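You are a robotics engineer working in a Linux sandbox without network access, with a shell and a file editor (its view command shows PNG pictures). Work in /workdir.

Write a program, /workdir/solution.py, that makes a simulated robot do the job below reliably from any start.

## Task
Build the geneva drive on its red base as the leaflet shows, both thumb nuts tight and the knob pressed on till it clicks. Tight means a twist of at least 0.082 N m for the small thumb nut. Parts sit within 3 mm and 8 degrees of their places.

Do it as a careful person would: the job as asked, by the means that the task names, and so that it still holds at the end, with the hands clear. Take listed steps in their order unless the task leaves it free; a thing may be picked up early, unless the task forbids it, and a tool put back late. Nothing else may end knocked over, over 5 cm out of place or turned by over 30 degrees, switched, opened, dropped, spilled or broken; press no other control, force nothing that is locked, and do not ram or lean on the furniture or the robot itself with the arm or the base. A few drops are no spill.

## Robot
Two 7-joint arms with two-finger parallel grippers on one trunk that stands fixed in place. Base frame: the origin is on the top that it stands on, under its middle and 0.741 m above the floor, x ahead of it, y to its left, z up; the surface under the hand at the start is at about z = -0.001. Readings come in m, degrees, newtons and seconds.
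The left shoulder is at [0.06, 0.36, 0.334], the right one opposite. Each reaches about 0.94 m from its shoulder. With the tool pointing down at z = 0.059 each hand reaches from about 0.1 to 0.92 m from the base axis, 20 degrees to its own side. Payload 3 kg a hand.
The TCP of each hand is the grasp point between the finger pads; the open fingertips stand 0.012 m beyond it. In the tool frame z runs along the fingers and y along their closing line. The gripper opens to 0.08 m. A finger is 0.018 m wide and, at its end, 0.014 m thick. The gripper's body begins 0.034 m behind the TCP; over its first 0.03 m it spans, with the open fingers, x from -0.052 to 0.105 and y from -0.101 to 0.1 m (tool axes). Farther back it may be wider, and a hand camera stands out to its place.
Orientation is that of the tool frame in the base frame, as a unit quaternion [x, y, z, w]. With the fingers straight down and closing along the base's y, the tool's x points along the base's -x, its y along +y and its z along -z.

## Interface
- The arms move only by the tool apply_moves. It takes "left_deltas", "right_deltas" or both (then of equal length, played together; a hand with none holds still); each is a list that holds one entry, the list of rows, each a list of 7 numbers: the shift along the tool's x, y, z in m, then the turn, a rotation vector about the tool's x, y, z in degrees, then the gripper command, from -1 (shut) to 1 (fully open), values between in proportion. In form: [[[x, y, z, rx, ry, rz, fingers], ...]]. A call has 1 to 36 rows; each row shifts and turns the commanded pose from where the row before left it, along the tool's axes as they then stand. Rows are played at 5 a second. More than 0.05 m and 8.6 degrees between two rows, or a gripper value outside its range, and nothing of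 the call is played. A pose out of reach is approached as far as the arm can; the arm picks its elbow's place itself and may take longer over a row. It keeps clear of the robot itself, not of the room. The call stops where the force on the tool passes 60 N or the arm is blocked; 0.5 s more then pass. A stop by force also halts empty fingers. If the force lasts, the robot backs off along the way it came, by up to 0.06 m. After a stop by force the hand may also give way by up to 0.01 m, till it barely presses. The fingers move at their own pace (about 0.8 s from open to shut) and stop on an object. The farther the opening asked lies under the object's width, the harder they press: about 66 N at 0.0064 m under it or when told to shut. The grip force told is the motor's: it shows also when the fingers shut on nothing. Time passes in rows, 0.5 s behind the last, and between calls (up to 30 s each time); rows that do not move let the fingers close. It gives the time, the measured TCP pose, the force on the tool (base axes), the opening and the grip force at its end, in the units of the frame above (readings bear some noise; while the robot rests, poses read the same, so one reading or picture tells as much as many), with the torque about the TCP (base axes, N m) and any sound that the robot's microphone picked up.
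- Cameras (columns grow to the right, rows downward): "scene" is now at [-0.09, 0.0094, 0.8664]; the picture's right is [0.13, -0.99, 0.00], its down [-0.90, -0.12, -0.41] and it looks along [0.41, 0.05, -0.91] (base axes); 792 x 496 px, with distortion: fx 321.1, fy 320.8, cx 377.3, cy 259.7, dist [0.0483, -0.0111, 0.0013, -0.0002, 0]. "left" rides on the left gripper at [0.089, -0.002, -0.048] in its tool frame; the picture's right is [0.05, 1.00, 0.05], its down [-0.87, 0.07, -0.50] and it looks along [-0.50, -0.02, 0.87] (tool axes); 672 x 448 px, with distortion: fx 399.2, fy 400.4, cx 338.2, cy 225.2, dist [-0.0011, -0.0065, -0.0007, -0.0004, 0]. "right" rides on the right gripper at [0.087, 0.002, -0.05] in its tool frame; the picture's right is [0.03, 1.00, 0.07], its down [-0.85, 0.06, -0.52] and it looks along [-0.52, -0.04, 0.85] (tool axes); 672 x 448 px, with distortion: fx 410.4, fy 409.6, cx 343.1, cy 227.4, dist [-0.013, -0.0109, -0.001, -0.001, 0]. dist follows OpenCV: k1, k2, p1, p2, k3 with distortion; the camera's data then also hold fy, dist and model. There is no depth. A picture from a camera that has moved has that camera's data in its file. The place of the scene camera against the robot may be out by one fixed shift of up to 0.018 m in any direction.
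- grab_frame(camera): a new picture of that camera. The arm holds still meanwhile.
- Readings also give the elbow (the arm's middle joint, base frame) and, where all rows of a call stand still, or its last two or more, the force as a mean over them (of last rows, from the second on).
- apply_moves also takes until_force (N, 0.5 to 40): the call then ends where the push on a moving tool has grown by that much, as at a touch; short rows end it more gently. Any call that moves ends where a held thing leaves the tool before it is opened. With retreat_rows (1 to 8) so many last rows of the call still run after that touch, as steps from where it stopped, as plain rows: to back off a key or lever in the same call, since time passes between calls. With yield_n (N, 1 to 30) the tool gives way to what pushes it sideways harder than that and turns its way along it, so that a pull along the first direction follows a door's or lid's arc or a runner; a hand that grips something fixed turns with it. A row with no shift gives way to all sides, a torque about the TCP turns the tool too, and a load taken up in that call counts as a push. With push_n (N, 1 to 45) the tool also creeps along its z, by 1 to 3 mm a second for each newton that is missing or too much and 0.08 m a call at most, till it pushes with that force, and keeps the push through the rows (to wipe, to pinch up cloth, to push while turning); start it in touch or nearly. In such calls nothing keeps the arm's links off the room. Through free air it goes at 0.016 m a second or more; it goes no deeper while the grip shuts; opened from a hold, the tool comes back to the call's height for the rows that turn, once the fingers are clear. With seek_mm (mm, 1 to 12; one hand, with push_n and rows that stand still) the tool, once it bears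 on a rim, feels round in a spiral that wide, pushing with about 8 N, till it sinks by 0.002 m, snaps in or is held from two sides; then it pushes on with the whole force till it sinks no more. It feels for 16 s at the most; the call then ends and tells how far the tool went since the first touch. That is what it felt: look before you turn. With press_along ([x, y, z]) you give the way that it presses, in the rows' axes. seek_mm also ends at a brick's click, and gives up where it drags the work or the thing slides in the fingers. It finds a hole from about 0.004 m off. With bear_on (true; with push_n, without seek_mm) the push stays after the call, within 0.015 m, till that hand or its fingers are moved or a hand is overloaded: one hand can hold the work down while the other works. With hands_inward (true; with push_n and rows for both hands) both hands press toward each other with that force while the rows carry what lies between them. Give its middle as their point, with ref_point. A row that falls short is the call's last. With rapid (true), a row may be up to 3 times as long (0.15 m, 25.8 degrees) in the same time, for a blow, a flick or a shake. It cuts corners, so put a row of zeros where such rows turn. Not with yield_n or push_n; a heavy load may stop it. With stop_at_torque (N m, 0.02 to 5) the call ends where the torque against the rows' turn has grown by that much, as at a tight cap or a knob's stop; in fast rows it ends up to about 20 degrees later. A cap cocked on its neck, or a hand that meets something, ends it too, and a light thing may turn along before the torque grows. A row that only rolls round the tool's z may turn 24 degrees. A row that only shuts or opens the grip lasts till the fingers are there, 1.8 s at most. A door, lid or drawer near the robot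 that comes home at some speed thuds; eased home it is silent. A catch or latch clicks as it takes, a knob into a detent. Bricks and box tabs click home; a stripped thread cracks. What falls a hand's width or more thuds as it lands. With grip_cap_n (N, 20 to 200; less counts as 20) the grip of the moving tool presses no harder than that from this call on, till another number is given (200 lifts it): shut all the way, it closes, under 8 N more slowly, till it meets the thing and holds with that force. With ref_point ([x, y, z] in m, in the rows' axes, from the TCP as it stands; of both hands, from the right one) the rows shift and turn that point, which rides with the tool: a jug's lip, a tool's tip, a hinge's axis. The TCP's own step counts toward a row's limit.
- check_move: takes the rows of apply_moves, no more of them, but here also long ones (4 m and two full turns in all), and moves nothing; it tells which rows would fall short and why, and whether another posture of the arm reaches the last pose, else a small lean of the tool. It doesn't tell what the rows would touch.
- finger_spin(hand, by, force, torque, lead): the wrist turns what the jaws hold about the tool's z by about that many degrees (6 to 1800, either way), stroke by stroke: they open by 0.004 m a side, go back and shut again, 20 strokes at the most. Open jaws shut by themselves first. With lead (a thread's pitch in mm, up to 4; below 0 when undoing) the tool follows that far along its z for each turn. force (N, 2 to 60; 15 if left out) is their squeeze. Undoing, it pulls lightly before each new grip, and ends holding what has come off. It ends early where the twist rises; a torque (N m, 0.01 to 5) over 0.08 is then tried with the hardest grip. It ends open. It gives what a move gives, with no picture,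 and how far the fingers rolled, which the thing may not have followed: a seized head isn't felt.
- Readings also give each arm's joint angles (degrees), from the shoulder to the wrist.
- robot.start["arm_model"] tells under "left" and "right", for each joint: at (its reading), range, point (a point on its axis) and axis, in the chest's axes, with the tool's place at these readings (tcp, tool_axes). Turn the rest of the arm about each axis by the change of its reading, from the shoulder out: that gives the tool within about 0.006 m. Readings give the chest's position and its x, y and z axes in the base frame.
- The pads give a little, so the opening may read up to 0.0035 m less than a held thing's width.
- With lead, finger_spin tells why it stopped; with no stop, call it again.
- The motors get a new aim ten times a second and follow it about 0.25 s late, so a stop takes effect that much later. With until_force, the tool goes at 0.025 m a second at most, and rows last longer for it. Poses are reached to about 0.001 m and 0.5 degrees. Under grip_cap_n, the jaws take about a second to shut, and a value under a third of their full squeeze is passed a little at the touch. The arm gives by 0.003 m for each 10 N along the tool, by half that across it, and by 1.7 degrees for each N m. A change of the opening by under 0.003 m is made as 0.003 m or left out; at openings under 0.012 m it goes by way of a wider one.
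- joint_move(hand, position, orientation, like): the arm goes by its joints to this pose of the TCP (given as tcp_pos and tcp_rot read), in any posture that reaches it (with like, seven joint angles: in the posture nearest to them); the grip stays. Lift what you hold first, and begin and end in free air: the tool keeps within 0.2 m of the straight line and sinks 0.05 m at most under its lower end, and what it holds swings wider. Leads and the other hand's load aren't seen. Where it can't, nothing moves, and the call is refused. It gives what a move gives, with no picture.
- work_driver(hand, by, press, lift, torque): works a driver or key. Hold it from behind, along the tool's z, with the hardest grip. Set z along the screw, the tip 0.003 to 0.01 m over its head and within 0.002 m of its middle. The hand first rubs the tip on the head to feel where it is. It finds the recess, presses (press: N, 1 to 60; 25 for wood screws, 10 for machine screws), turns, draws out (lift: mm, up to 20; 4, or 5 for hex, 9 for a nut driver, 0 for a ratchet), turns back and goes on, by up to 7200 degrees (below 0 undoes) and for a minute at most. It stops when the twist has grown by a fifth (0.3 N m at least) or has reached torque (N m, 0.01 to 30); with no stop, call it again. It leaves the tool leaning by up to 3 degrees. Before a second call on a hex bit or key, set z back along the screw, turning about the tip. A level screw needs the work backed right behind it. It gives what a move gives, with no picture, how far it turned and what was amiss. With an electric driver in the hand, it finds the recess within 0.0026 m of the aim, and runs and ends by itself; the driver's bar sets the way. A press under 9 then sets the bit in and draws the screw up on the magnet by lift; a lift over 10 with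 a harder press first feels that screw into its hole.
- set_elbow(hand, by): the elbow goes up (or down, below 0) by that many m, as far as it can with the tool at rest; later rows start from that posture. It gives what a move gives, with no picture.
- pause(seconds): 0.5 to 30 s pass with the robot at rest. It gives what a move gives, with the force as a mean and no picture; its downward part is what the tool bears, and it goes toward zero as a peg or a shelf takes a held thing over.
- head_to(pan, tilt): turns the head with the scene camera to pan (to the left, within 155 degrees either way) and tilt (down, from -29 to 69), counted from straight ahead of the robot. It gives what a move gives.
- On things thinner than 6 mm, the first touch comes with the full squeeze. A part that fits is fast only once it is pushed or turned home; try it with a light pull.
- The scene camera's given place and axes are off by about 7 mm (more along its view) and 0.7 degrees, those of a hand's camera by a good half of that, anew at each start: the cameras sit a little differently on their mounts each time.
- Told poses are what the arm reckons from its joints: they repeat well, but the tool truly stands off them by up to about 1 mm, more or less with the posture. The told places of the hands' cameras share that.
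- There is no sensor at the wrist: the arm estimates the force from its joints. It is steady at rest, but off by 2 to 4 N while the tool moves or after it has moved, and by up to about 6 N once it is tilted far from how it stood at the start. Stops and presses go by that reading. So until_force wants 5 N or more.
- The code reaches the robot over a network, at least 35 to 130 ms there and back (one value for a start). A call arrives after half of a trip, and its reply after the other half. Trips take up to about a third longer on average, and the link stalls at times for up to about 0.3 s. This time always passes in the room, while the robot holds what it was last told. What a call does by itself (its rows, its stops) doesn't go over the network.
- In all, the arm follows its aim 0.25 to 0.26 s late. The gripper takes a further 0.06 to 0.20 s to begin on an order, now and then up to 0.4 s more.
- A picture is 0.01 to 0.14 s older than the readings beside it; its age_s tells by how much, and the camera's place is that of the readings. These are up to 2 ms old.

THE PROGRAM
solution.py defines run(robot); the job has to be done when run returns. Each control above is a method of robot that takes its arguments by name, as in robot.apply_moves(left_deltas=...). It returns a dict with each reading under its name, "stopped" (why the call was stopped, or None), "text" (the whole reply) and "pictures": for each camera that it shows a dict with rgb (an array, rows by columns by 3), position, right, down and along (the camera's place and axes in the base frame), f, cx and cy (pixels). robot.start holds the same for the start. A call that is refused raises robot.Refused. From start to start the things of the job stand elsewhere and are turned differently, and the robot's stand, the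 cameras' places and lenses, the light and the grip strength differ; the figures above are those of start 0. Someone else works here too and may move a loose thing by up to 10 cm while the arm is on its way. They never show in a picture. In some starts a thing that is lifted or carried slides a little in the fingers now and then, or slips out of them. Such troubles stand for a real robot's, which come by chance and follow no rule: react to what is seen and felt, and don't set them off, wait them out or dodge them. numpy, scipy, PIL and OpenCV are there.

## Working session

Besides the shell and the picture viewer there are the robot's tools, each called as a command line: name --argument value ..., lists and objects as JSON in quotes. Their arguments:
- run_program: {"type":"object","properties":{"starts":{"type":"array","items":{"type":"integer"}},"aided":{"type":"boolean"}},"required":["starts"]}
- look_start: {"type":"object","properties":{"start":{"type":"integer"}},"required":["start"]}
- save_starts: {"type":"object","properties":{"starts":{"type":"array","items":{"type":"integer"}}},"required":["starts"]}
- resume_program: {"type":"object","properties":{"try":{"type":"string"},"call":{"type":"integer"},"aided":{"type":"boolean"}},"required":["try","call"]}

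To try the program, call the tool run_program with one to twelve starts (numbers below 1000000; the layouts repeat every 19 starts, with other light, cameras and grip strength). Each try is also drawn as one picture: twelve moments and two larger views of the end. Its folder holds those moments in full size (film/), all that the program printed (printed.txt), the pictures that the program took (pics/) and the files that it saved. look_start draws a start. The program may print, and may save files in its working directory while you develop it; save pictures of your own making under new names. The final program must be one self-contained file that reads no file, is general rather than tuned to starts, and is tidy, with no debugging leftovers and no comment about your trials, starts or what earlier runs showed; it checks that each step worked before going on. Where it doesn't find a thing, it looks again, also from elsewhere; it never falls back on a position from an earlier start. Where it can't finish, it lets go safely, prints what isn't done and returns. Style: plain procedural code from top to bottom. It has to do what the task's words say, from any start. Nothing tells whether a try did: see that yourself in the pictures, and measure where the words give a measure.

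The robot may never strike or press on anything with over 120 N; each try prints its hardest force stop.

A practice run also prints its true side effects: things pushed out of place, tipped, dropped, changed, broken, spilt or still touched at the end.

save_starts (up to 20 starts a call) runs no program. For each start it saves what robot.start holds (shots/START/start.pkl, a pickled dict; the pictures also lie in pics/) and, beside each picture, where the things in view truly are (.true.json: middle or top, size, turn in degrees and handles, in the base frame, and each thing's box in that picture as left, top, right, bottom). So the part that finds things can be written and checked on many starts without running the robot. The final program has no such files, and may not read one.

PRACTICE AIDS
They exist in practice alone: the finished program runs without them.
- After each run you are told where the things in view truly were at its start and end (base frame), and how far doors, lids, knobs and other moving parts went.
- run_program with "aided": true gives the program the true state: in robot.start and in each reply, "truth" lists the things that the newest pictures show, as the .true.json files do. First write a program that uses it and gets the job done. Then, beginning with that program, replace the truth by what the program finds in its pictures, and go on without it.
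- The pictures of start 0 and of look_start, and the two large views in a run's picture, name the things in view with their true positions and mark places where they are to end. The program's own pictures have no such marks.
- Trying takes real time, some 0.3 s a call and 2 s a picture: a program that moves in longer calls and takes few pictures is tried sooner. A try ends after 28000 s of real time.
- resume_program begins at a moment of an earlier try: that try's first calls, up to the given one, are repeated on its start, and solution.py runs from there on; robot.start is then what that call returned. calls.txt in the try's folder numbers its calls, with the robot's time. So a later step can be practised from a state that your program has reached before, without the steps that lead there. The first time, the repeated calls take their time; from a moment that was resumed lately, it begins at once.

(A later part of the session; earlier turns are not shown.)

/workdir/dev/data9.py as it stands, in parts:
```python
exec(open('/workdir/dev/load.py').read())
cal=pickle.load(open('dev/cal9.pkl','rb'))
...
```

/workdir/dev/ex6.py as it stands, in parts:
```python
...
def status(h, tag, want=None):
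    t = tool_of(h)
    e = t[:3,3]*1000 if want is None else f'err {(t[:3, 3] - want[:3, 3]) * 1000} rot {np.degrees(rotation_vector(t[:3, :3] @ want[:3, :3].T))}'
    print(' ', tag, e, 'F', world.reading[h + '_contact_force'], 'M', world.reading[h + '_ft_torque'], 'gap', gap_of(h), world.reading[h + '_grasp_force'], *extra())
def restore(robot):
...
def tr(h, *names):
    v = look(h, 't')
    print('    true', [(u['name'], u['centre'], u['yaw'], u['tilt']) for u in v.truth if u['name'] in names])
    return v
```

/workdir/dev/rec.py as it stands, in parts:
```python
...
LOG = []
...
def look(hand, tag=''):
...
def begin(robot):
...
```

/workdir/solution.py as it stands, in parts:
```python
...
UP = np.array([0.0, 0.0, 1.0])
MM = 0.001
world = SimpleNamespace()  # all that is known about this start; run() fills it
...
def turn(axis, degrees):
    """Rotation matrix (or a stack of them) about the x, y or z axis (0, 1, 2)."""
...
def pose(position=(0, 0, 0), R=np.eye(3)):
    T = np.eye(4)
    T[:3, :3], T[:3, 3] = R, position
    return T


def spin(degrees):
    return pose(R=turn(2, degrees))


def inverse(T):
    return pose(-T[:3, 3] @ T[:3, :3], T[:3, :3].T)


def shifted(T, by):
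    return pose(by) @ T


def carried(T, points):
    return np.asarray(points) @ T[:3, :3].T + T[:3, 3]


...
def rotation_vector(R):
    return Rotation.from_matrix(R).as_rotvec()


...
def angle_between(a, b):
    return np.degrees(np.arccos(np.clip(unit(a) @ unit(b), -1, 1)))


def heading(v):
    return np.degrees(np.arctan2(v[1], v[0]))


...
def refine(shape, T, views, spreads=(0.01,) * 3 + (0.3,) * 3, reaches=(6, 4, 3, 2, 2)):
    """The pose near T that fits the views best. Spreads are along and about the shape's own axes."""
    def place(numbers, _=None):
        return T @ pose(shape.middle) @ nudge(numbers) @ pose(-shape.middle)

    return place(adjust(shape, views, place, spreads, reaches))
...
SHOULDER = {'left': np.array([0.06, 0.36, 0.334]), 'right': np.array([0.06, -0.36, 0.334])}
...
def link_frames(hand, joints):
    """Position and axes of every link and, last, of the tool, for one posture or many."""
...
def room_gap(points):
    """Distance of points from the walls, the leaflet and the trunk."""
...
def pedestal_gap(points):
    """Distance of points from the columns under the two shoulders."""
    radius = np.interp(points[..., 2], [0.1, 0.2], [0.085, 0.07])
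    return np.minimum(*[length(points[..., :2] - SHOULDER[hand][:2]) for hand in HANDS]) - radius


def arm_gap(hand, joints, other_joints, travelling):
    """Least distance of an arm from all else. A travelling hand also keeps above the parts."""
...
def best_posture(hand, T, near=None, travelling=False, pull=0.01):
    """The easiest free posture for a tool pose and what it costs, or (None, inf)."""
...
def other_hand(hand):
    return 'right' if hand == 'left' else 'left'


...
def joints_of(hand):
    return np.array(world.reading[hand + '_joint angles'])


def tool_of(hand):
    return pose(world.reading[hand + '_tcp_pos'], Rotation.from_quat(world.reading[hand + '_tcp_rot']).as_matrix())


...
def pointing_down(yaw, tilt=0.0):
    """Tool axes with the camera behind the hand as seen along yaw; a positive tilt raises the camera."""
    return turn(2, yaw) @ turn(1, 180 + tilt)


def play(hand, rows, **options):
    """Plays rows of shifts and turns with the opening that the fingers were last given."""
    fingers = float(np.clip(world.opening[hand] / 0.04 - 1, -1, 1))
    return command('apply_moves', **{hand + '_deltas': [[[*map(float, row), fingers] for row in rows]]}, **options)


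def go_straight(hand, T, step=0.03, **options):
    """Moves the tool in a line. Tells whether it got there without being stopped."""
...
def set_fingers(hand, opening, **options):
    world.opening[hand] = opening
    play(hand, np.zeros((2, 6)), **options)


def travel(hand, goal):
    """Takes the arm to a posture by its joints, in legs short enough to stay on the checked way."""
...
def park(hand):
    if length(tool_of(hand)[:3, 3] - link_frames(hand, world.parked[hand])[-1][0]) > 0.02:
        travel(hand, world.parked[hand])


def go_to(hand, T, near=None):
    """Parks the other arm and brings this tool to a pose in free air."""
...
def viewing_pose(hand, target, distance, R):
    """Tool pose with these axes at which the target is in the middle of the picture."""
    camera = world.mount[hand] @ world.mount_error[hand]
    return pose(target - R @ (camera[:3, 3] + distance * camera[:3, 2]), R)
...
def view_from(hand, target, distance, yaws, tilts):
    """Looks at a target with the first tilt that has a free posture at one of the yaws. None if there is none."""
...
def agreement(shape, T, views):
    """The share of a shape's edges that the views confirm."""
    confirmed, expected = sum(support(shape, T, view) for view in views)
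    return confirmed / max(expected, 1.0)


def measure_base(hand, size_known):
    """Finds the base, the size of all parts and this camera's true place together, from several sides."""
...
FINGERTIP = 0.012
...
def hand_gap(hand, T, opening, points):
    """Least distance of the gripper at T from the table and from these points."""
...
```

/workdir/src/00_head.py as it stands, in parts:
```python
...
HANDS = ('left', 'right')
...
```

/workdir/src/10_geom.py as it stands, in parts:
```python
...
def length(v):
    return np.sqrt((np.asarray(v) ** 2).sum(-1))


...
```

```bash
cd /workdir && cat > dev/ex6b.py <<'E'
def main(robot):
    L = restore(robot)
    h = 'right'; k = world.scale * MM; kind = 'knob'; shape = world.shapes[kind]
    c = np.array([0.411, -0.234, 0.015]); az = heading(c - SHOULDER[h])
    views = [view_from(h, c, 0.16, az + np.arange(-90, 91, 30), (35, 25)), view_from(h, c, 0.15, az + np.arange(-90, 91, 30), (0, 10, 20))]
    fits = [refine(shape, pose(c, turn(2, a) @ turn(0, 90)) @ pose(-shape.middle), views) for a in range(0, 360, 15)]
    print([(round(heading(T[:, 2])), round(agreement(shape, T, views), 2)) for T in fits])
    T = max(fits, key=lambda T: agreement(shape, T, views))
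    print('  fit', agreement(shape, T, views), (carried(T, shape.middle) - c) * 1000, angle_between(T[:3, 2], UP), heading(T[:, 2]))
    built = [('crank', world.base @ pose(np.array([-34, 0, 58]) * k, turn(2, 90))), ('nut', world.base @ pose(np.array([-34, 0, 68]) * k)),
             ('lock cam', world.base @ pose(np.array([-34, 0, 36]) * k, turn(2, 90))), ('star wheel', world.base @ pose(np.array([34, 0, 37]) * k)), ('nut', world.base @ pose(np.array([34, 0, 57]) * k))]
    obstacles = np.concatenate([carried(P, world.shapes[n].skin) for n, P in built + [('base', world.base)]])
    best = None
    for tilt in (-45,):
        G = pose([0, 0, 0.021], pointing_down(heading(T[2, :3]), tilt)); 
        G = G @ pose([0, 0, -0.005])
        print('tool at pick', (T @ G)[:3, 2], (T @ G)[:3, 0], 'gap', hand_gap(h, T @ G, 0.03, []) - 0.012 * world.scale)
        q, cost = best_posture(h, T @ G, joints_of(h))
        print(q, cost)
        for py in range(0, 360, 30):
            S = pose(np.array([-34, -42, 68]) * k, turn(2, py))
            q2, c2 = best_posture(h, world.base @ S @ G, q, pull=0.003)
            g = hand_gap(h, world.base @ S @ G, 0.026, obstacles)
            print(py, c2, g)
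            if np.isfinite(cost + c2) and (best is None or cost + c2 < best[0]) and g > 0.002:
                best = cost + c2, G, S, q, q2
    _, G, S, q, q2 = best
    set_fingers(h, 0.032)
    go_to(h, shifted(T @ G, 0.07 * UP), q)
    go_straight(h, shifted(T @ G, 0.015 * UP))
    go_straight(h, T @ G, step=0.004, until_force=10); status(h, 'at grasp', T @ G); tr(h, 'crank knob')
    set_fingers(h, 0.0); status(h, 'shut', T @ G); tr(h, 'crank knob')
    H = inverse(tool_of(h)) @ T
    go_straight(h, shifted(T @ G, 0.12 * UP))
    go_to(h, shifted(world.base @ S @ G, 0.06 * UP), q2)
    go_straight(h, shifted(world.base @ S @ G, 0.022 * UP))
    v = tr(h, 'crank knob', 'blue crank')
    P = refine(shape, v.tool @ H, [v], (0.001,) * 3 + (0.05, 0.05, 0.01))
    D = inverse(v.tool @ H) @ P
    print('  in hand', agreement(shape, P, [v]), D[:3, 3] * 1000, np.degrees(rotation_vector(D[:3, :3])), carried(P, shape.middle) * 1000)
    v.others = [(shape, P)] + [(world.shapes[n], Q) for n, Q in built]
    H = inverse(v.tool) @ P
    goal = world.base @ S
    A = refine(world.shapes['crank'], dict(built)['crank'], [v], (0.001, 0.001, 0.0002, 1e-5, 1e-5, 0.03))
    goal[:3, 3] = carried(A, np.array([-42, 0, 10]) * k)
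    print('  host', agreement(world.shapes['crank'], A, [v]), (goal[:3, 3] - (world.base @ S)[:3, 3]) * 1000)
    want = goal @ inverse(H)
    w = shifted(want, 0.013 * UP)
    go_straight(h, w, step=0.002); status(h, 'over', w); tr(h, 'crank knob', 'blue crank')
    go_straight(h, shifted(want, -0.002 * UP), step=0.001, until_force=6); status(h, 'down', want); tr(h, 'crank knob', 'blue crank')
    play(h, np.zeros((10, 6)), push_n=8, seek_mm=2, press_along=(-tool_of(h)[2, :3]).tolist()); status(h, 'seek', want); tr(h, 'crank knob', 'blue crank')
    for f in (12, 16, 20, 25, 30, 40):
        play(h, np.zeros((8, 6)), push_n=f, press_along=(-tool_of(h)[2, :3]).tolist()); status(h, f'push {f}', want); tr(h, 'crank knob', 'blue crank')
        print([k for k in world.reading if not k.startswith(('left_', 'right_'))])
    world.aim[h] = tool_of(h)
    set_fingers(h, 0.027); status(h, 'open', want)
    go_straight(h, shifted(world.aim[h], 0.06 * UP), step=0.01); tr(h, 'crank knob', 'blue crank')
    print(carried(goal, shape.middle) * 1000)
E
cat src/[0-8]*.py dev/rec.py dev/ex6.py dev/ex6b.py > solution.py
```

```text
(no output)
```

resume_program --try "007_start15" --call 218 --aided true

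```text
start 15: the program ran to its end; ended at 457 s after 8 calls; force stops 0; side effects: none; picture: runs/009_start15/film.png
truly, at the start (base frame, m): model base middle [0.356, 0.058, 0.033], turned 34.0 degrees; short collar middle [0.3, 0.32, 0.011], turned 127.0 degrees; tall collar middle [0.468, 0.392, 0.017], turned -51.0 degrees; drive arm middle [0.424, 0.377, 0.026], turned -78.0 degrees; drive pin middle [0.312, 0.245, 0.011], turned -124.0 degrees; lock cam middle [0.492, 0.323, 0.016], turned 90.0 degrees; star wheel middle [0.319, -0.151, 0.015], turned 167.0 degrees; blue crank middle [0.419, -0.181, 0.015], turned -63.0 degrees; small thumb nut middle [0.392, -0.357, 0.014], turned -51.0 degrees; small thumb nut middle [0.2, -0.285, 0.014], turned -136.0 degrees; crank knob middle [0.411, -0.234, 0.015], turned 135.0 degrees; geneva drive leaflet middle [0.644, 0.099, 0.125], turned -100.0 degrees; cam board middle [0.389, 0.31, -0.001], turned -88.0 degrees; star board middle [0.312, -0.249, -0.001], turned -97.0 degrees
truly, at the end (base frame, m): model base middle [0.356, 0.057, 0.033], turned 34.0 degrees; short collar middle [0.327, 0.038, 0.013], turned 6.0 degrees; tall collar middle [0.385, 0.076, 0.019], turned -115.0 degrees; drive arm middle [0.32, 0.049, 0.04], turned 123.0 degrees; drive pin middle [0.3, 0.08, 0.034], turned 153.0 degrees; lock cam middle [0.33, 0.033, 0.041], turned 124.0 degrees; star wheel middle [0.385, 0.077, 0.041], turned -146.0 degrees; blue crank middle [0.338, 0.021, 0.062], turned 124.0 degrees; small thumb nut middle [0.327, 0.038, 0.072], turned -139.0 degrees; small thumb nut middle [0.2, -0.285, 0.014], turned -136.0 degrees; crank knob middle [0.411, -0.234, 0.015], turned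 135.0 degrees; star board middle [0.312, -0.249, -0.001], turned -97.0 degrees; geneva drive leaflet middle [0.644, 0.099, 0.125], turned -100.0 degrees
[(-98, np.float64(0.17)), (-73, np.float64(0.14)), (-54, np.float64(0.18)), (-48, np.float64(0.17)), (-37, np.float64(0.19)), (-27, np.float64(0.2)), (-1, np.float64(0.16)), (17, np.float64(0.15)), (45, np.float64(0.35)), (46, np.float64(0.35)), (52, np.float64(0.32)), (72, np.float64(0.18)), (90, np.float64(0.15)), (103, np.float64(0.14)), (120, np.float64(0.15)), (138, np.float64(0.2)), (148, np.float64(0.21)), (160, np.float64(0.19)), (177, np.float64(0.17)), (-163, np.float64(0.19)), (-134, np.float64(0.59)), (-134, np.float64(0.59)), (-133, np.float64(0.59)), (-113, np.float64(0.24))]
  fit 0.5933587112692736 [-0.46 -0.7  -0.68] 88.3240256836431 -133.39309283812509
tool at pick [0.5  0.53 0.69] [ 0.47  0.5  -0.73] gap -0.1210366798225739
None inf
0 0.6897977998849691 0.0071016350140231214
30 0.2760105841639478 0.007133718929901814
60 0.09001443360948773 0.002983262174214161
90 0.0169157717890113 0.00278622746818832
120 0.27344610504234174 -0.006737680873544314
150 1.0308071086678312 0.006850471924906254
180 3.6695380972129508 0.006863821120243498
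210 inf 0.00695191566859322
240 inf 0.0016234822623015874
270 4.528010102804404 0.0027862274681882924
300 3.566091084853492 0.004346069753977663
330 0.9785264100105006 0.006919642959689805
Traceback (most recent call last):
  File "solution.py", line 871, in run
    main(robot)
    ~~~~^^^^^^^
  File "solution.py", line 929, in main
    _, G, S, q, q2 = best
    ^^^^^^^^^^^^^^
TypeError: cannot unpack non-iterable NoneType object
```

```bash
cd /workdir && sed -i 's/pointing_down(heading(T\[2, :3\]), tilt)/pointing_down(heading(-T[2, :3]), tilt)/' dev/ex6b.py && cat src/[0-8]*.py dev/rec.py dev/ex6.py dev/ex6b.py > solution.py
```

```text
(no output)
```

resume_program --try "007_start15" --call 218 --aided true

```text
start 15: the program ran to its end; ended at 503 s after 43 calls; force stops 0; side effects: none; picture: runs/010_start15/film.png
truly, at the start (base frame, m): model base middle [0.356, 0.058, 0.033], turned 34.0 degrees; short collar middle [0.3, 0.32, 0.011], turned 127.0 degrees; tall collar middle [0.468, 0.392, 0.017], turned -51.0 degrees; drive arm middle [0.424, 0.377, 0.026], turned -78.0 degrees; drive pin middle [0.312, 0.245, 0.011], turned -124.0 degrees; lock cam middle [0.492, 0.323, 0.016], turned 90.0 degrees; star wheel middle [0.319, -0.151, 0.015], turned 167.0 degrees; blue crank middle [0.419, -0.181, 0.015], turned -63.0 degrees; small thumb nut middle [0.392, -0.357, 0.014], turned -51.0 degrees; small thumb nut middle [0.2, -0.285, 0.014], turned -136.0 degrees; crank knob middle [0.411, -0.234, 0.015], turned 135.0 degrees; geneva drive leaflet middle [0.644, 0.099, 0.125], turned -100.0 degrees; cam board middle [0.389, 0.31, -0.001], turned -88.0 degrees; star board middle [0.312, -0.249, -0.001], turned -97.0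 degrees
truly, at the end (base frame, m): model base middle [0.356, 0.057, 0.033], turned 34.0 degrees; tall collar middle [0.385, 0.076, 0.019], turned -115.0 degrees; drive arm middle [0.319, 0.049, 0.04], turned 126.0 degrees; drive pin middle [0.298, 0.078, 0.034], turned 157.0 degrees; lock cam middle [0.33, 0.034, 0.041], turned 127.0 degrees; star wheel middle [0.385, 0.077, 0.041], turned -146.0 degrees; blue crank middle [0.339, 0.022, 0.062], turned 127.0 degrees; small thumb nut middle [0.327, 0.038, 0.072], turned -139.0 degrees; small thumb nut middle [0.2, -0.285, 0.014], turned -136.0 degrees; crank knob middle [0.354, 0.003, 0.077], turned 40.0 degrees; star board middle [0.312, -0.249, -0.001], turned -97.0 degrees; geneva drive leaflet middle [0.644, 0.099, 0.125], turned -100.0 degrees; cam board middle [0.389, 0.31, -0.001], turned -88.0 degrees
, 40.0, 1)]
  push 12 err [-0.91 -0.74 -0.77] rot [ 0.04  0.3  -0.01] F [2.2, -2.4, 12.2] M [0.17, 0.38, 0.23] gap 0.0179 32.9 heard: snap
    true [('blue crank', [0.338, 0.021, 0.062], 124.0, 3), ('crank knob', [0.351, 0.002, 0.077], 40.0, 0)]
['stopped', 'text', 'time', "right joints allow a turn about the tool's z of", 'chest position', 'chest axes', 'head pan, tilt', 'heard', 'truth', 'pictures']
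  push 16 err [-0.51 -0.64 -0.97] rot [ 0.14  0.3  -0.05] F [2.7, -2.6, 15.2] M [0.2, 0.38, 0.26] gap 0.0179 33.0
    true [('blue crank', [0.339, 0.021, 0.062], 124.0, 3), ('crank knob', [0.352, 0.002, 0.077], 40.0, 0)]
['stopped', 'text', 'time', "right joints allow a turn about the tool's z of", 'chest position', 'chest axes', 'head pan, tilt', 'truth', 'pictures']
  push 20 err [-0.01 -0.54 -1.17] rot [ 0.14  0.3  -0.05] F [2.2, -3.3, 18.2] M [0.2, 0.37, 0.25] gap 0.0179 32.9
    true [('blue crank', [0.339, 0.021, 0.062], 124.0, 3), ('crank knob', [0.352, 0.002, 0.077], 40.0, 1)]
['stopped', 'text', 'time', "right joints allow a turn about the tool's z of", 'chest position', 'chest axes', 'head pan, tilt', 'truth', 'pictures']
  push 25 err [ 0.79 -0.34 -1.57] rot [ 0.36  0.31 -0.14] F [2.1, -4.9, 26.3] M [0.24, 0.46, 0.28] gap 0.0179 32.5
    true [('blue crank', [0.339, 0.021, 0.062], 125.0, 3), ('crank knob', [0.353, 0.002, 0.076], 40.0, 2)]
['stopped', 'text', 'time', "right joints allow a turn about the tool's z of", 'chest position', 'chest axes', 'head pan, tilt', 'truth', 'pictures']
  push 30 err [ 1.89 -0.14 -1.87] rot [ 0.4   0.31 -0.03] F [0.6, -5.3, 29.6] M [0.18, 0.35, 0.34] gap 0.0179 33.6
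    true [('blue crank', [0.339, 0.021, 0.062], 126.0, 4), ('crank knob', [0.353, 0.003, 0.076], 40.0, 3)]
['stopped', 'text', 'time', "right joints allow a turn about the tool's z of", 'chest position', 'chest axes', 'head pan, tilt', 'truth', 'pictures']
  push 40 err [ 2.49  0.26 -2.37] rot [ 0.4   0.31 -0.03] F [-0.1, -5.0, 40.2] M [0.14, 0.38, 0.32] gap 0.0182 32.9
    true [('blue crank', [0.34, 0.022, 0.062], 127.0, 4), ('crank knob', [0.354, 0.003, 0.076], 40.0, 4)]
['stopped', 'text', 'time', "right joints allow a turn about the tool's z of", 'chest position', 'chest axes', 'head pan, tilt', 'truth', 'pictures']
  open err [ 2.39  0.46 -1.27] rot [0.29 0.31 0.01] F [2.4, 1.0, -0.1] M [-0.09, 0.14, 0.2] gap 0.0272 0.1
    true [('blue crank', [0.339, 0.022, 0.062], 127.0, 2), ('crank knob', [0.354, 0.003, 0.077], 40.0, 2)]
[352.08   2.68  78.08]
```

```bash
cd /workdir && tail -n +2 runs/010_start15/printed.txt | cut -c1-420
```

```text
  fit 0.5961879536791752 [-0.44 -0.59 -0.81] 88.33936621571536 -133.38618969173913
tool at pick [ 0.47  0.5  -0.73] [0.5  0.53 0.69] gap -0.0021888195058084887
[ 16.71  19.2   -3.22 156.5  143.37  40.39   5.  ] 4.7519435318796495
0 3.618890580179493 0.0071816279482163035
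30 inf 0.006969488735739779
60 inf 0.0025299551769159857
90 5.565873403287995 0.0028589988756348127
120 4.409898771269644 0.003615427890397673
150 1.8733005418712394 0.007126379933161264
180 1.2707237140015897 0.006910698981212363
210 0.8463733278537082 0.0069099266725962775
240 0.7368974035634328 0.0033427939895772744
270 0.7434960670294098 0.002858998875634868
300 0.9850196921571007 -0.0068780229869511815
330 1.7895568826041295 0.0070957316566725645
  at grasp err [-0.15  0.04  1.91] rot [-0.02 -0.02  0.05] F [0.7, -0.6, 5.3] M [-0.1, 0.2, 0.31] gap 0.0316 0.0 stopped in row 4 (right hand): the force on the tool changed by as much as was asked; the commanded pose now lies on the row's line, as far along as the tool got
    true [('crank knob', [0.411, -0.234, 0.014], 135.0, 89)]
  shut err [-0.45 -0.26  1.91] rot [-0.02 -0.02  0.05] F [0.1, -0.9, 5.8] M [-0.11, 0.19, 0.25] gap 0.0182 32.9
    true [('crank knob', [0.411, -0.235, 0.015], 136.0, 89)]
    true [('blue crank', [0.338, 0.021, 0.062], 124.0, 2), ('crank knob', [0.349, 0.002, 0.1], 40.0, 1)]
  in hand 0.7160979124980847 [-0.2   0.06  0.64] [-0.93  0.7  -0.01] [348.94   2.5  100.47]
  host 0.519378985984959 [ 2.03  0.4  -0.  ]
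  over err [ 0.19 -0.14 -0.47] rot [ 0.05  0.04 -0.01] F [1.7, 1.9, 1.8] M [-0.14, -0.05, 0.3] gap 0.0179 32.5
    true [('blue crank', [0.338, 0.021, 0.062], 124.0, 2), ('crank knob', [0.352, 0.002, 0.09], 40.0, 1)]
  down err [1.09 0.06 9.73] rot [ 0.15  0.05 -0.05] F [2.2, 1.4, 3.0] M [-0.1, -0.08, 0.26] gap 0.0179 33.2 stopped in row 7 (right hand): the force on the tool changed by as much as was asked; the commanded pose now lies on the row's line, as far along as the tool got
    true [('blue crank', [0.338, 0.021, 0.062], 124.0, 2), ('crank knob', [0.353, 0.003, 0.088], 40.0, 1)]
  seek err [-1.71 -1.04  0.43] rot [-0.32  0.13  0.01] F [2.5, -0.2, 3.0] M [-0.03, 0.17, 0.11] gap 0.0179 33.2 the right tool went since the first touch: [-0.0022, -0.0012, -0.0089] stopped in row 10 (right hand): it sank and bears again, or is held from two sides; the commanded pose is now the measured one
    true [('blue crank', [0.338, 0.021, 0.062], 123.0, 2), ('crank knob', [0.35, 0.002, 0.078], 40.0, 1)]
  push 12 err [-0.91 -0.74 -0.77] rot [ 0.04  0.3  -0.01] F [2.2, -2.4, 12.2] M [0.17, 0.38, 0.23] gap 0.0179 32.9 heard: snap
    true [('blue crank', [0.338, 0.021, 0.062], 124.0, 3), ('crank knob', [0.351, 0.002, 0.077], 40.0, 0)]
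['stopped', 'text', 'time', "right joints allow a turn about the tool's z of", 'chest position', 'chest axes', 'head pan, tilt', 'heard', 'truth', 'pictures']
  push 16 err [-0.51 -0.64 -0.97] rot [ 0.14  0.3  -0.05] F [2.7, -2.6, 15.2] M [0.2, 0.38, 0.26] gap 0.0179 33.0
    true [('blue crank', [0.339, 0.021, 0.062], 124.0, 3), ('crank knob', [0.352, 0.002, 0.077], 40.0, 0)]
['stopped', 'text', 'time', "right joints allow a turn about the tool's z of", 'chest position', 'chest axes', 'head pan, tilt', 'truth', 'pictures']
  push 20 err [-0.01 -0.54 -1.17] rot [ 0.14  0.3  -0.05] F [2.2, -3.3, 18.2] M [0.2, 0.37, 0.25] gap 0.0179 32.9
    true [('blue crank', [0.339, 0.021, 0.062], 124.0, 3), ('crank knob', [0.352, 0.002, 0.077], 40.0, 1)]
['stopped', 'text', 'time', "right joints allow a turn about the tool's z of", 'chest position', 'chest axes', 'head pan, tilt', 'truth', 'pictures']
  push 25 err [ 0.79 -0.34 -1.57] rot [ 0.36  0.31 -0.14] F [2.1, -4.9, 26.3] M [0.24, 0.46, 0.28] gap 0.0179 32.5
    true [('blue crank', [0.339, 0.021, 0.062], 125.0, 3), ('crank knob', [0.353, 0.002, 0.076], 40.0, 2)]
['stopped', 'text', 'time', "right joints allow a turn about the tool's z of", 'chest position', 'chest axes', 'head pan, tilt', 'truth', 'pictures']
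  push 30 err [ 1.89 -0.14 -1.87] rot [ 0.4   0.31 -0.03] F [0.6, -5.3, 29.6] M [0.18, 0.35, 0.34] gap 0.0179 33.6
    true [('blue crank', [0.339, 0.021, 0.062], 126.0, 4), ('crank knob', [0.353, 0.003, 0.076], 40.0, 3)]
['stopped', 'text', 'time', "right joints allow a turn about the tool's z of", 'chest position', 'chest axes', 'head pan, tilt', 'truth', 'pictures']
  push 40 err [ 2.49  0.26 -2.37] rot [ 0.4   0.31 -0.03] F [-0.1, -5.0, 40.2] M [0.14, 0.38, 0.32] gap 0.0182 32.9
    true [('blue crank', [0.34, 0.022, 0.062], 127.0, 4), ('crank knob', [0.354, 0.003, 0.076], 40.0, 4)]
['stopped', 'text', 'time', "right joints allow a turn about the tool's z of", 'chest position', 'chest axes', 'head pan, tilt', 'truth', 'pictures']
  open err [ 2.39  0.46 -1.27] rot [0.29 0.31 0.01] F [2.4, 1.0, -0.1] M [-0.09, 0.14, 0.2] gap 0.0272 0.1
    true [('blue crank', [0.339, 0.022, 0.062], 127.0, 2), ('crank knob', [0.354, 0.003, 0.077], 40.0, 2)]
[352.08   2.68  78.08]
```

```bash
cd /workdir && tail -3 runs/010_start15/calls.txt && cat > dev/ex6c.py <<'E'
def main(robot):
    L = restore(robot)
    h = 'right'; k = world.scale * MM
    best = min(((best_posture(h, T, joints_of(h)), T) for T in [world.base @ pose(np.array([-34, 0, 69 + 6]) * k + FINGERTIP * UP, pointing_down(y)) for y in range(0, 360, 30)]), key=lambda c: c[0][1])
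    (q, _), T = best
    set_fingers(h, 0.038)
    go_to(h, shifted(T, 0.06 * UP), q)
    go_straight(h, shifted(T, 0.02 * UP)); v = tr(h, 'small thumb nut', 'model base')
    print([u for u in v.truth if 'nut' in u['name']])
    go_straight(h, T, step=0.004); status(h, 'at', T)
    set_fingers(h, 0); status(h, 'shut', T)
    for i in range(30):
        go_straight(h, world.aim[h] @ spin(0.5 if i < 10 else 1.5)); status(h, f'turn {i}', T)
        if i % 3 == 2: tr(h, 'small thumb nut', 'model base', 'blue crank')
E
cat src/[0-8]*.py dev/rec.py dev/ex6.py dev/ex6c.py > solution.py
```

```text
259 500.6 s apply_moves
260 502.6 s apply_moves
261 502.6 s grab_frame
```

resume_program --try "007_start15" --call 218 --aided true

```text
start 15: the program ran to its end; ended at 482 s after 49 calls; force stops 0; side effects: gv nut is still touched; picture: runs/011_start15/film.png
truly, at the start (base frame, m): model base middle [0.356, 0.058, 0.033], turned 34.0 degrees; short collar middle [0.3, 0.32, 0.011], turned 127.0 degrees; tall collar middle [0.468, 0.392, 0.017], turned -51.0 degrees; drive arm middle [0.424, 0.377, 0.026], turned -78.0 degrees; drive pin middle [0.312, 0.245, 0.011], turned -124.0 degrees; lock cam middle [0.492, 0.323, 0.016], turned 90.0 degrees; star wheel middle [0.319, -0.151, 0.015], turned 167.0 degrees; blue crank middle [0.419, -0.181, 0.015], turned -63.0 degrees; small thumb nut middle [0.392, -0.357, 0.014], turned -51.0 degrees; small thumb nut middle [0.2, -0.285, 0.014], turned -136.0 degrees; crank knob middle [0.411, -0.234, 0.015], turned 135.0 degrees; geneva drive leaflet middle [0.644, 0.099, 0.125], turned -100.0 degrees; cam board middle [0.389, 0.31, -0.001], turned -88.0 degrees; star board middle [0.312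, -0.249, -0.001], turned -97.0 degrees
truly, at the end (base frame, m): model base middle [0.356, 0.057, 0.033], turned 34.0 degrees; tall collar middle [0.385, 0.076, 0.019], turned -115.0 degrees; drive arm middle [0.32, 0.049, 0.04], turned 123.0 degrees; drive pin middle [0.3, 0.08, 0.034], turned 153.0 degrees; lock cam middle [0.33, 0.033, 0.041], turned 124.0 degrees; star wheel middle [0.385, 0.077, 0.041], turned -146.0 degrees; blue crank middle [0.338, 0.021, 0.062], turned 124.0 degrees; small thumb nut middle [0.327, 0.038, 0.072], turned -140.0 degrees; small thumb nut middle [0.2, -0.285, 0.014], turned -136.0 degrees; crank knob middle [0.411, -0.234, 0.015], turned 135.0 degrees; cam board middle [0.389, 0.31, -0.001], turned -88.0 degrees; star board middle [0.312, -0.249, -0.001], turned -97.0 degrees; geneva drive leaflet middle [0.644, 0.099, 0.125], turned -100.0 degrees
3.1] M [-0.07, 0.08, 0.56] gap 0.0258 32.7
    true [('model base', [0.356, 0.057, 0.033], 34.0, 0), ('blue crank', [0.338, 0.021, 0.062], 124.0, 2), ('small thumb nut', [0.327, 0.038, 0.072], -140.0, 0), ('small thumb nut', [0.2, -0.285, 0.014], -136.0, 0)]
  turn 18 err [-0.21  0.02  0.  ] rot [  0.    -0.   -17.57] F [1.3, -0.3, 3.3] M [0.01, 0.23, 0.56] gap 0.0258 32.8
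  turn 19 err [-0.21  0.02  0.  ] rot [  0.    -0.   -19.41] F [1.1, 0.0, 3.2] M [0.08, 0.17, 0.56] gap 0.0258 32.7
  turn 20 err [-0.21  0.02  0.  ] rot [  0.    -0.   -20.81] F [1.1, -0.3, 2.9] M [0.02, 0.17, 0.52] gap 0.026 33.3
    true [('model base', [0.356, 0.057, 0.033], 34.0, 0), ('blue crank', [0.338, 0.021, 0.062], 124.0, 2), ('small thumb nut', [0.327, 0.038, 0.072], -140.0, 0), ('small thumb nut', [0.2, -0.285, 0.014], -136.0, 0)]
  turn 21 err [-0.21  0.02  0.  ] rot [  0.   -0.  -22.3] F [0.9, -0.2, 2.7] M [0.06, 0.09, 0.36] gap 0.026 32.6
  turn 22 err [-0.31  0.02  0.  ] rot [  0.    -0.   -23.79] F [1.3, -0.9, 2.7] M [0.17, 0.09, 0.36] gap 0.026 33.6
  turn 23 err [-0.31  0.02  0.  ] rot [  0.    -0.   -25.29] F [1.3, -0.9, 3.0] M [0.2, 0.06, 0.31] gap 0.026 33.3
    true [('model base', [0.356, 0.057, 0.033], 34.0, 0), ('blue crank', [0.338, 0.021, 0.062], 124.0, 2), ('small thumb nut', [0.327, 0.038, 0.072], -140.0, 0), ('small thumb nut', [0.2, -0.285, 0.014], -136.0, 0)]
  turn 24 err [-0.41  0.02  0.  ] rot [  0.   -0.  -26.9] F [1.3, -0.7, 2.5] M [0.11, -0.04, 0.43] gap 0.026 32.8
  turn 25 err [-0.01  0.12  0.  ] rot [ -0.11  -0.03 -28.51] F [0.4, -0.9, 3.1] M [0.11, 0.06, 0.41] gap 0.0258 33.1
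  turn 26 err [0.09 0.12 0.  ] rot [  0.    -0.   -30.11] F [1.3, -1.0, 2.3] M [0.07, 0.1, 0.33] gap 0.0258 33.6
    true [('model base', [0.356, 0.057, 0.033], 34.0, 0), ('blue crank', [0.338, 0.021, 0.062], 124.0, 2), ('small thumb nut', [0.327, 0.038, 0.072], -140.0, 0), ('small thumb nut', [0.2, -0.285, 0.014], -136.0, 0)]
  turn 27 err [-0.01  0.12  0.  ] rot [  0.   -0.  -31.6] F [1.1, -1.3, 2.9] M [0.04, 0.1, 0.31] gap 0.0258 33.0
  turn 28 err [0.09 0.12 0.  ] rot [  0.    -0.   -33.09] F [1.7, -1.5, 2.3] M [0.13, 0.08, 0.33] gap 0.0255 33.1
  turn 29 err [0.09 0.12 0.  ] rot [  0.    -0.   -34.58] F [1.0, -1.2, 2.5] M [0.17, 0.0, 0.27] gap 0.0255 33.1
    true [('model base', [0.356, 0.057, 0.033], 34.0, 0), ('blue crank', [0.338, 0.021, 0.062], 124.0, 2), ('small thumb nut', [0.327, 0.038, 0.072], -140.0, 0), ('small thumb nut', [0.2, -0.285, 0.014], -136.0, 0)]
```

```bash
cd /workdir && cat runs/011_start15/printed.txt | cut -c1-250 | head -32
```

```text
    true [('model base', [0.356, 0.057, 0.033], 34.0, 0), ('small thumb nut', [0.327, 0.038, 0.072], -139.0, 0), ('small thumb nut', [0.2, -0.285, 0.014], -136.0, 0)]
[{'name': 'small thumb nut', 'centre': [0.327, 0.038, 0.072], 'size': [0.027, 0.027, 0.017], 'yaw': -139.0, 'tilt': 0, 'foot_top_z': [0.063, 0.081]}, {'name': 'small thumb nut', 'centre': [0.2, -0.285, 0.014], 'size': [0.027, 0.027, 0.017], 'yaw': -1
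  at err [0.09 0.32 0.  ] rot [ 0.07 -0.22  0.06] F [0.7, -0.5, 1.8] M [0.1, 0.13, 0.04] gap 0.0386 0.2
  shut err [0.19 0.02 0.1 ] rot [ 0.07 -0.22  0.06] F [1.5, -1.4, 1.9] M [0.09, 0.14, 0.07] gap 0.0258 33.3
  turn 0 err [0.19 0.02 0.1 ] rot [ 0.07 -0.22 -0.31] F [1.3, -0.8, 1.2] M [0.03, 0.12, 0.15] gap 0.0258 33.3
  turn 1 err [0.19 0.02 0.1 ] rot [ 0.07 -0.22 -0.45] F [1.3, -0.5, 1.2] M [-0.01, 0.12, 0.25] gap 0.0258 32.4
  turn 2 err [0.19 0.02 0.1 ] rot [ 0.07 -0.22 -1.03] F [1.2, -0.2, 1.3] M [-0.01, 0.12, 0.38] gap 0.0258 33.3
    true [('model base', [0.356, 0.057, 0.033], 34.0, 0), ('blue crank', [0.338, 0.021, 0.062], 124.0, 2), ('small thumb nut', [0.327, 0.038, 0.072], -140.0, 0), ('small thumb nut', [0.2, -0.285, 0.014], -136.0, 0)]
  turn 3 err [0.19 0.02 0.1 ] rot [ 0.07 -0.22 -1.61] F [1.4, -0.3, 1.5] M [0.07, 0.19, 0.39] gap 0.0258 33.0
  turn 4 err [0.19 0.02 0.1 ] rot [-0.08 -0.14 -2.34] F [1.4, -0.6, 1.6] M [0.11, 0.18, 0.36] gap 0.0258 33.0
  turn 5 err [0.19 0.02 0.1 ] rot [-0.08 -0.14 -2.45] F [1.5, -0.4, 1.5] M [0.09, 0.19, 0.37] gap 0.0255 32.8
    true [('model base', [0.356, 0.057, 0.033], 34.0, 0), ('blue crank', [0.338, 0.021, 0.062], 124.0, 2), ('small thumb nut', [0.327, 0.038, 0.072], -140.0, 0), ('small thumb nut', [0.2, -0.285, 0.014], -136.0, 0)]
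  turn 6 err [0.19 0.02 0.1 ] rot [-0.08 -0.14 -3.17] F [1.8, -0.3, 1.5] M [0.1, 0.23, 0.33] gap 0.0255 32.9
  turn 7 err [0.19 0.02 0.1 ] rot [-0.08 -0.14 -4.  ] F [1.7, 0.2, 1.4] M [0.03, 0.28, 0.24] gap 0.0255 32.9
  turn 8 err [0.19 0.02 0.1 ] rot [ 0.03 -0.11 -4.12] F [1.6, 0.1, 1.6] M [0.04, 0.25, 0.26] gap 0.0255 33.4
    true [('model base', [0.356, 0.057, 0.033], 34.0, 0), ('blue crank', [0.338, 0.021, 0.062], 124.0, 2), ('small thumb nut', [0.327, 0.038, 0.072], -140.0, 0), ('small thumb nut', [0.2, -0.285, 0.014], -136.0, 0)]
  turn 9 err [0.19 0.02 0.1 ] rot [ 0.03 -0.11 -4.59] F [1.5, 0.1, 1.5] M [0.05, 0.22, 0.26] gap 0.0255 33.3
  turn 10 err [0.09 0.02 0.  ] rot [ 0.03 -0.11 -6.14] F [1.4, 0.5, 2.2] M [-0.02, 0.16, 0.35] gap 0.0255 32.4
  turn 11 err [0.09 0.02 0.  ] rot [ 0.03 -0.11 -7.42] F [1.4, 0.1, 2.0] M [0.07, 0.11, 0.46] gap 0.0255 33.1
    true [('model base', [0.356, 0.057, 0.033], 34.0, 0), ('blue crank', [0.338, 0.021, 0.062], 124.0, 2), ('small thumb nut', [0.327, 0.038, 0.072], -140.0, 0), ('small thumb nut', [0.2, -0.285, 0.014], -136.0, 0)]
  turn 12 err [0.09 0.02 0.  ] rot [ 0.03 -0.11 -8.59] F [1.3, 0.0, 2.3] M [0.09, 0.12, 0.58] gap 0.0255 33.1
  turn 13 err [0.09 0.02 0.  ] rot [ 0.03 -0.11 -9.78] F [1.5, 0.3, 2.4] M [0.07, 0.18, 0.66] gap 0.0255 32.7
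  turn 14 err [-0.01  0.02  0.  ] rot [  0.03  -0.11 -11.4 ] F [0.8, -0.2, 3.0] M [0.13, 0.14, 0.65] gap 0.0255 32.9
    true [('model base', [0.356, 0.057, 0.033], 34.0, 0), ('blue crank', [0.338, 0.021, 0.062], 124.0, 2), ('small thumb nut', [0.327, 0.038, 0.072], -140.0, 0), ('small thumb nut', [0.2, -0.285, 0.014], -136.0, 0)]
  turn 15 err [-0.01  0.02  0.  ] rot [  0.03  -0.11 -13.04] F [1.2, 0.0, 2.9] M [0.07, 0.1, 0.65] gap 0.0255 32.7
  turn 16 err [-0.11  0.02  0.  ] rot [  0.03  -0.11 -14.79] F [1.4, -0.3, 3.1] M [0.01, 0.11, 0.55] gap 0.0258 32.9
  turn 17 err [-0.11  0.02  0.  ] rot [  0.03  -0.11 -16.3 ] F [1.1, 0.0, 3.1] M [-0.07, 0.08, 0.56] gap 0.0258 32.7
    true [('model base', [0.356, 0.057, 0.033], 34.0, 0), ('blue crank', [0.338, 0.021, 0.062], 124.0, 2), ('small thumb nut', [0.327, 0.038, 0.072], -140.0, 0), ('small thumb nut', [0.2, -0.285, 0.014], -136.0, 0)]
  turn 18 err [-0.21  0.02  0.  ] rot [  0.    -0.   -17.57] F [1.3, -0.3, 3.3] M [0.01, 0.23, 0.56] gap 0.0258 32.8
  turn 19 err [-0.21  0.02  0.  ] rot [  0.    -0.   -19.41] F [1.1, 0.0, 3.2] M [0.08, 0.17, 0.56] gap 0.0258 32.7
  turn 20 err [-0.21  0.02  0.  ] rot [  0.    -0.   -20.81] F [1.1, -0.3, 2.9] M [0.02, 0.17, 0.52] gap 0.026 33.3
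    true [('model base', [0.356, 0.057, 0.033], 34.0, 0), ('blue crank', [0.338, 0.021, 0.062], 124.0, 2), ('small thumb nut', [0.327, 0.038, 0.072], -140.0, 0), ('small thumb nut', [0.2, -0.285, 0.014], -136.0, 0)]
```

```bash
cd /workdir && ls shots/0 shots/0/pics && cat > dev/truth.py <<'E'
import json,glob
def truth_of(s):
    out=[]
    for f in sorted(glob.glob(f'/workdir/shots/{s%19}/pics/*.true.json'))+sorted(glob.glob(f'/workdir/shots/{s%19+19}/pics/*.true.json')):
        d=json.load(open(f)); d=d['things'] if isinstance(d,dict) and 'things' in d else d
        for t in d:
            if not any(u['name']==t['name'] and sum(abs(a-b) for a,b in zip(u['centre'],t['centre']))<0.012 for u in out): out.append(t)
    return out
E
cat > /tmp/a.py <<'E'
exec(open('/workdir/dev/load.py').read()); exec(open('/workdir/dev/truth.py').read())
im=np.full((800,1400,3),255,np.uint8)
def px(p): return int(700-p[1]*1000),int(700-p[0]*1000)
for h in HANDS: cv2.circle(im,px(SHOULDER[h]),75,(0,0,0),1)
cv2.circle(im,px([0,0]),50,(0,0,0),1)
for s in range(19):
    T=truth_of(s)
    B=[np.array(t['centre'][:2]) for t in T if 'board' in t['name']]
    P=[t for t in T if 'board' not in t['name'] and 'leaflet' not in t['name'] and 'base' not in t['name']]
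    d=sorted([(round(min(length(np.array(t['centre'][:2])-b) for b in B),2),t['name']) for t in P])[::-1][:3]
    print(s,len(P),[(float(a),b) for a,b in d],[(t['name'],t['tilt']) for t in P if t['tilt']>3 and 'knob' not in t['name']],[t['tilt'] for t in P if 'knob' in t['name']])
    for t in P: cv2.putText(im,t['name'].split()[-1][:2]+str(s),px(t['centre']),0,0.35,(200,0,0)); cv2.circle(im,px(t['centre']),2,(0,0,255),-1)
    for b in B: cv2.circle(im,px(b),4,(0,160,0),-1)
cv2.imwrite('/workdir/dev/a.png',im)
E
python3 /tmp/a.py
```

```text
shots/0:
pics
start.pkl

shots/0/pics:
000_left.json
000_left.png
000_left.true.json
000_right.json
000_right.png
000_right.true.json
000_scene.json
000_scene.png
000_scene.true.json
0 11 [(0.19, 'crank knob'), (0.16, 'crank knob'), (0.15, 'drive pin')] [('lock cam', 16)] [88, 87]
1 10 [(0.14, 'drive arm'), (0.12, 'star wheel'), (0.12, 'crank knob')] [] [89]
2 10 [(0.14, 'lock cam'), (0.12, 'small thumb nut'), (0.12, 'drive pin')] [] [89]
3 10 [(0.14, 'lock cam'), (0.13, 'small thumb nut'), (0.13, 'drive pin')] [('lock cam', 17), ('star wheel', 14), ('small thumb nut', 45)] [89]
4 10 [(0.14, 'tall collar'), (0.13, 'small thumb nut'), (0.12, 'star wheel')] [('lock cam', 15), ('small thumb nut', 45)] [89]
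5 10 [(0.6, 'blue crank'), (0.59, 'star wheel'), (0.53, 'short collar')] [] [87]
6 10 [(0.14, 'small thumb nut'), (0.13, 'small thumb nut'), (0.12, 'drive pin')] [] [88]
7 11 [(0.15, 'drive pin'), (0.15, 'crank knob'), (0.14, 'crank knob')] [('short collar', 90)] [89, 87]
8 11 [(0.13, 'tall collar'), (0.13, 'star wheel'), (0.13, 'drive pin')] [] [89, 89]
9 10 [(0.14, 'small thumb nut'), (0.14, 'crank knob'), (0.11, 'tall collar')] [] [89]
10 9 [(0.14, 'drive arm'), (0.12, 'tall collar'), (0.12, 'small thumb nut')] [('drive arm', 12), ('blue crank', 26)] [89]
11 10 [(0.12, 'small thumb nut'), (0.12, 'drive pin'), (0.11, 'lock cam')] [] [89]
12 10 [(0.14, 'tall collar'), (0.12, 'drive pin'), (0.12, 'drive arm')] [] [89]
13 10 [(0.13, 'drive pin'), (0.12, 'tall collar'), (0.12, 'small thumb nut')] [] [89]
14 10 [(0.64, 'drive arm'), (0.55, 'tall collar'), (0.5, 'short collar')] [('drive arm', 16)] [89]
15 10 [(0.13, 'small thumb nut'), (0.13, 'blue crank'), (0.12, 'small thumb nut')] [] [89]
16 10 [(0.15, 'blue crank'), (0.14, 'drive pin'), (0.11, 'small thumb nut')] [('blue crank', 30)] [89]
17 10 [(0.16, 'small thumb nut'), (0.14, 'drive pin'), (0.12, 'crank knob')] [('small thumb nut', 90)] [88]
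18 10 [(0.63, 'crank knob'), (0.62, 'drive pin'), (0.6, 'tall collar')] [('small thumb nut', 90)] [88]
```

View /workdir/dev/a.png

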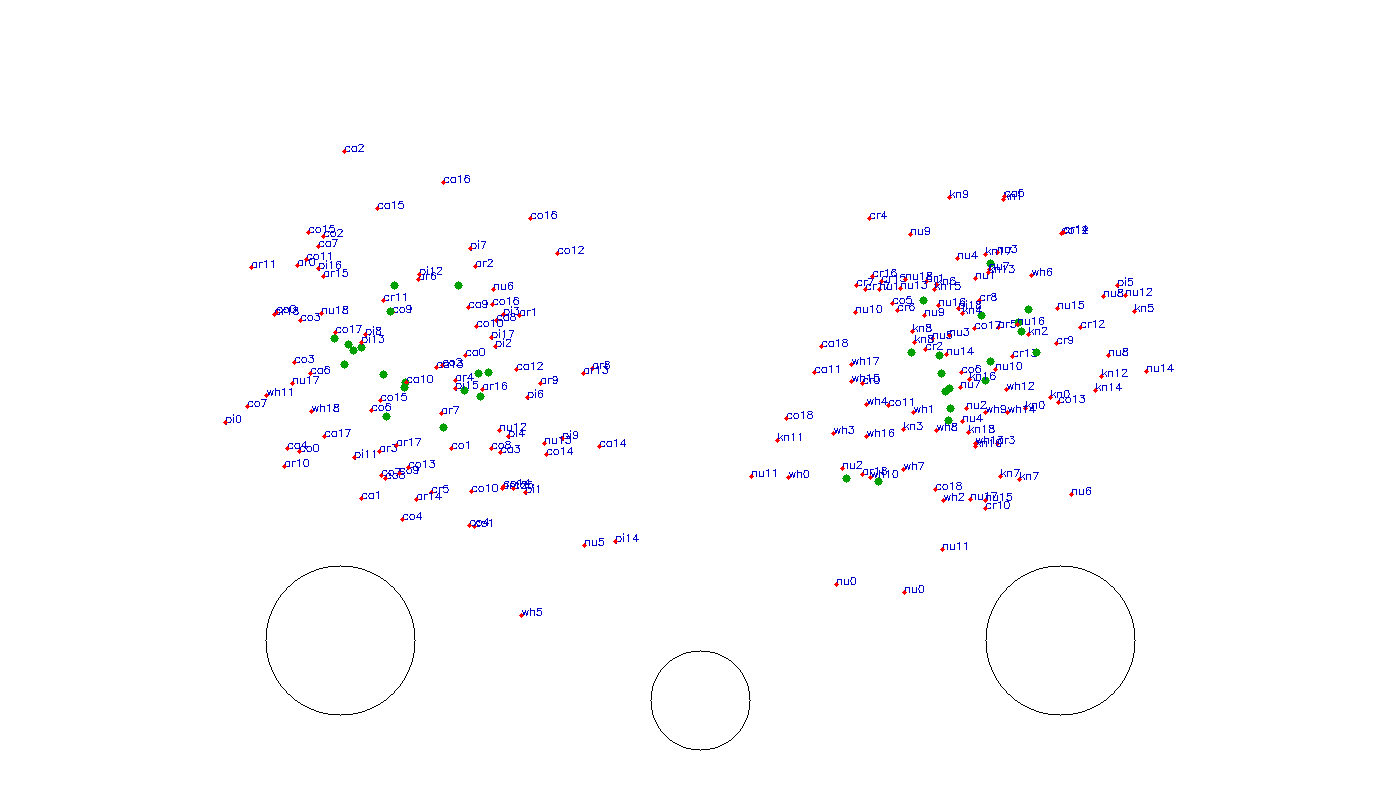

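```bash
cd /workdir && df -h . | tail -1 && du -sh runs && free -g | head -2 && cat > dev/ex7.py <<'E'
TRUE = {'crank': 'blue crank', 'nut': 'small thumb nut', 'knob': 'crank knob', 'base': 'model base'}
_command = command
def command(name, **kw):
    try:
        return _command(name, **kw)
    except Trouble as t:
        if name == 'joint_move': print('REFUSED', kw['hand'], joints_of(kw['hand']).tolist(), np.round(kw['like'], 1).tolist(), arm_gap(kw['hand'], np.array([kw['like']]), joints_of(other_hand(kw['hand'])), False), t)
        raise

def is_parked(hand):
    return length(tool_of(hand)[:3, 3] - link_frames(hand, world.parked[hand])[-1][0]) < 0.02

def view_of(target, distance, tilts, hands=HANDS, yaws=range(0, 360, 20)):
    choices = []
    for rank, tilt in enumerate(tilts):
        if choices and min(choice[0] for choice in choices) < 1.5 * rank + 1:
            break
        for hand in hands:
            for yaw in yaws:
                T = viewing_pose(hand, target, distance, pointing_down(yaw, tilt))
                sight = np.linspace((T @ world.mount[hand])[:3, 3], target, 8, endpoint=False)
                if min(pedestal_gap(sight).min(), room_gap(sight).min()) > 0:
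                    goal, cost = best_posture(hand, T, joints_of(hand), travelling=True)
                    if goal is not None:
                        choices.append((cost + 1.5 * rank + (not is_parked(other_hand(hand))), hand, goal))
    for _, hand, goal in sorted(choices, key=lambda choice: choice[0])[:6:2]:
        try:
            park(other_hand(hand))
            travel(hand, goal)
            return look(hand)
        except Trouble as trouble:
            print(trouble)
    return None

def main(robot):
    np.set_printoptions(precision=2)
    TT = begin(robot)
    rough = world.base
    for i, h in enumerate(('right', 'left')):
        print(measure_base(h, i > 0), world.scale, world.base[:3, 3] * 1000, heading(world.base[:, 0]), world.mount_error[h][:3, 3] * 1000, rotation_vector(world.mount_error[h][:3, :3]) * 1000, world.reading['time'])
    world.leaflet = shifted(world.leaflet, world.base[:3, 3] - rough[:3, 3])
    world.boards = [shifted(b, world.base[:3, 3] - rough[:3, 3]) for b in world.boards]
    pickle.dump({k: v for k, v in vars(world).items() if k not in ('robot', 'reading', 'shapes')}, open('world.pkl', 'wb'))
    for board in sorted(world.boards, key=lambda b: -b[1, 3]):
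        seen = []
        for x, y in ((1, 1), (1, -1), (-1, -1), (-1, 1)):
            v = view_of(board[:3, 3] + [0.06 * x, 0.06 * y, 0], 0.28, (25, 10, 40, -5))
            if v:
                LOG[-1]['tag'] = 'survey'
                for t in v.truth:
                    if length(t['centre'] - board[:3, 3]) < 0.21 and not any(w in t['name'] for w in ('board', 'base', 'leaflet')) and not any(u['name'] == t['name'] and length(np.array(u['centre']) - t['centre']) < 0.01 for u in seen): seen.append(t)
            else: print('no survey view')
        print('surveyed', world.reading['time'], len(seen))
        for t in seen:
            for tag, d, tilts in (('top', 0.17, (30, 15, 45, 0)), ('side', 0.15, (0, 15, -15))):
                v = view_of(np.array(t['centre']), d, tilts)
                if v:
                    t = min([u for u in v.truth if u['name'] == t['name']] or [t], key=lambda u: length(np.array(u['centre']) - t['centre']))
                    LOG[-1]['tag'] = tag + '|' + t['name']; LOG[-1]['target'] = t
                else: print('no view', t)
    print('done', world.reading['time'], time.process_time())
E
cat src/[0-8]*.py dev/rec.py dev/ex7.py > solution.py
```

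```text
/dev/vda        252G  1.9G   80G   3% /
333M	runs
               total        used        free      shared  buff/cache   available
Mem:               3           0           3           0           0           3
```

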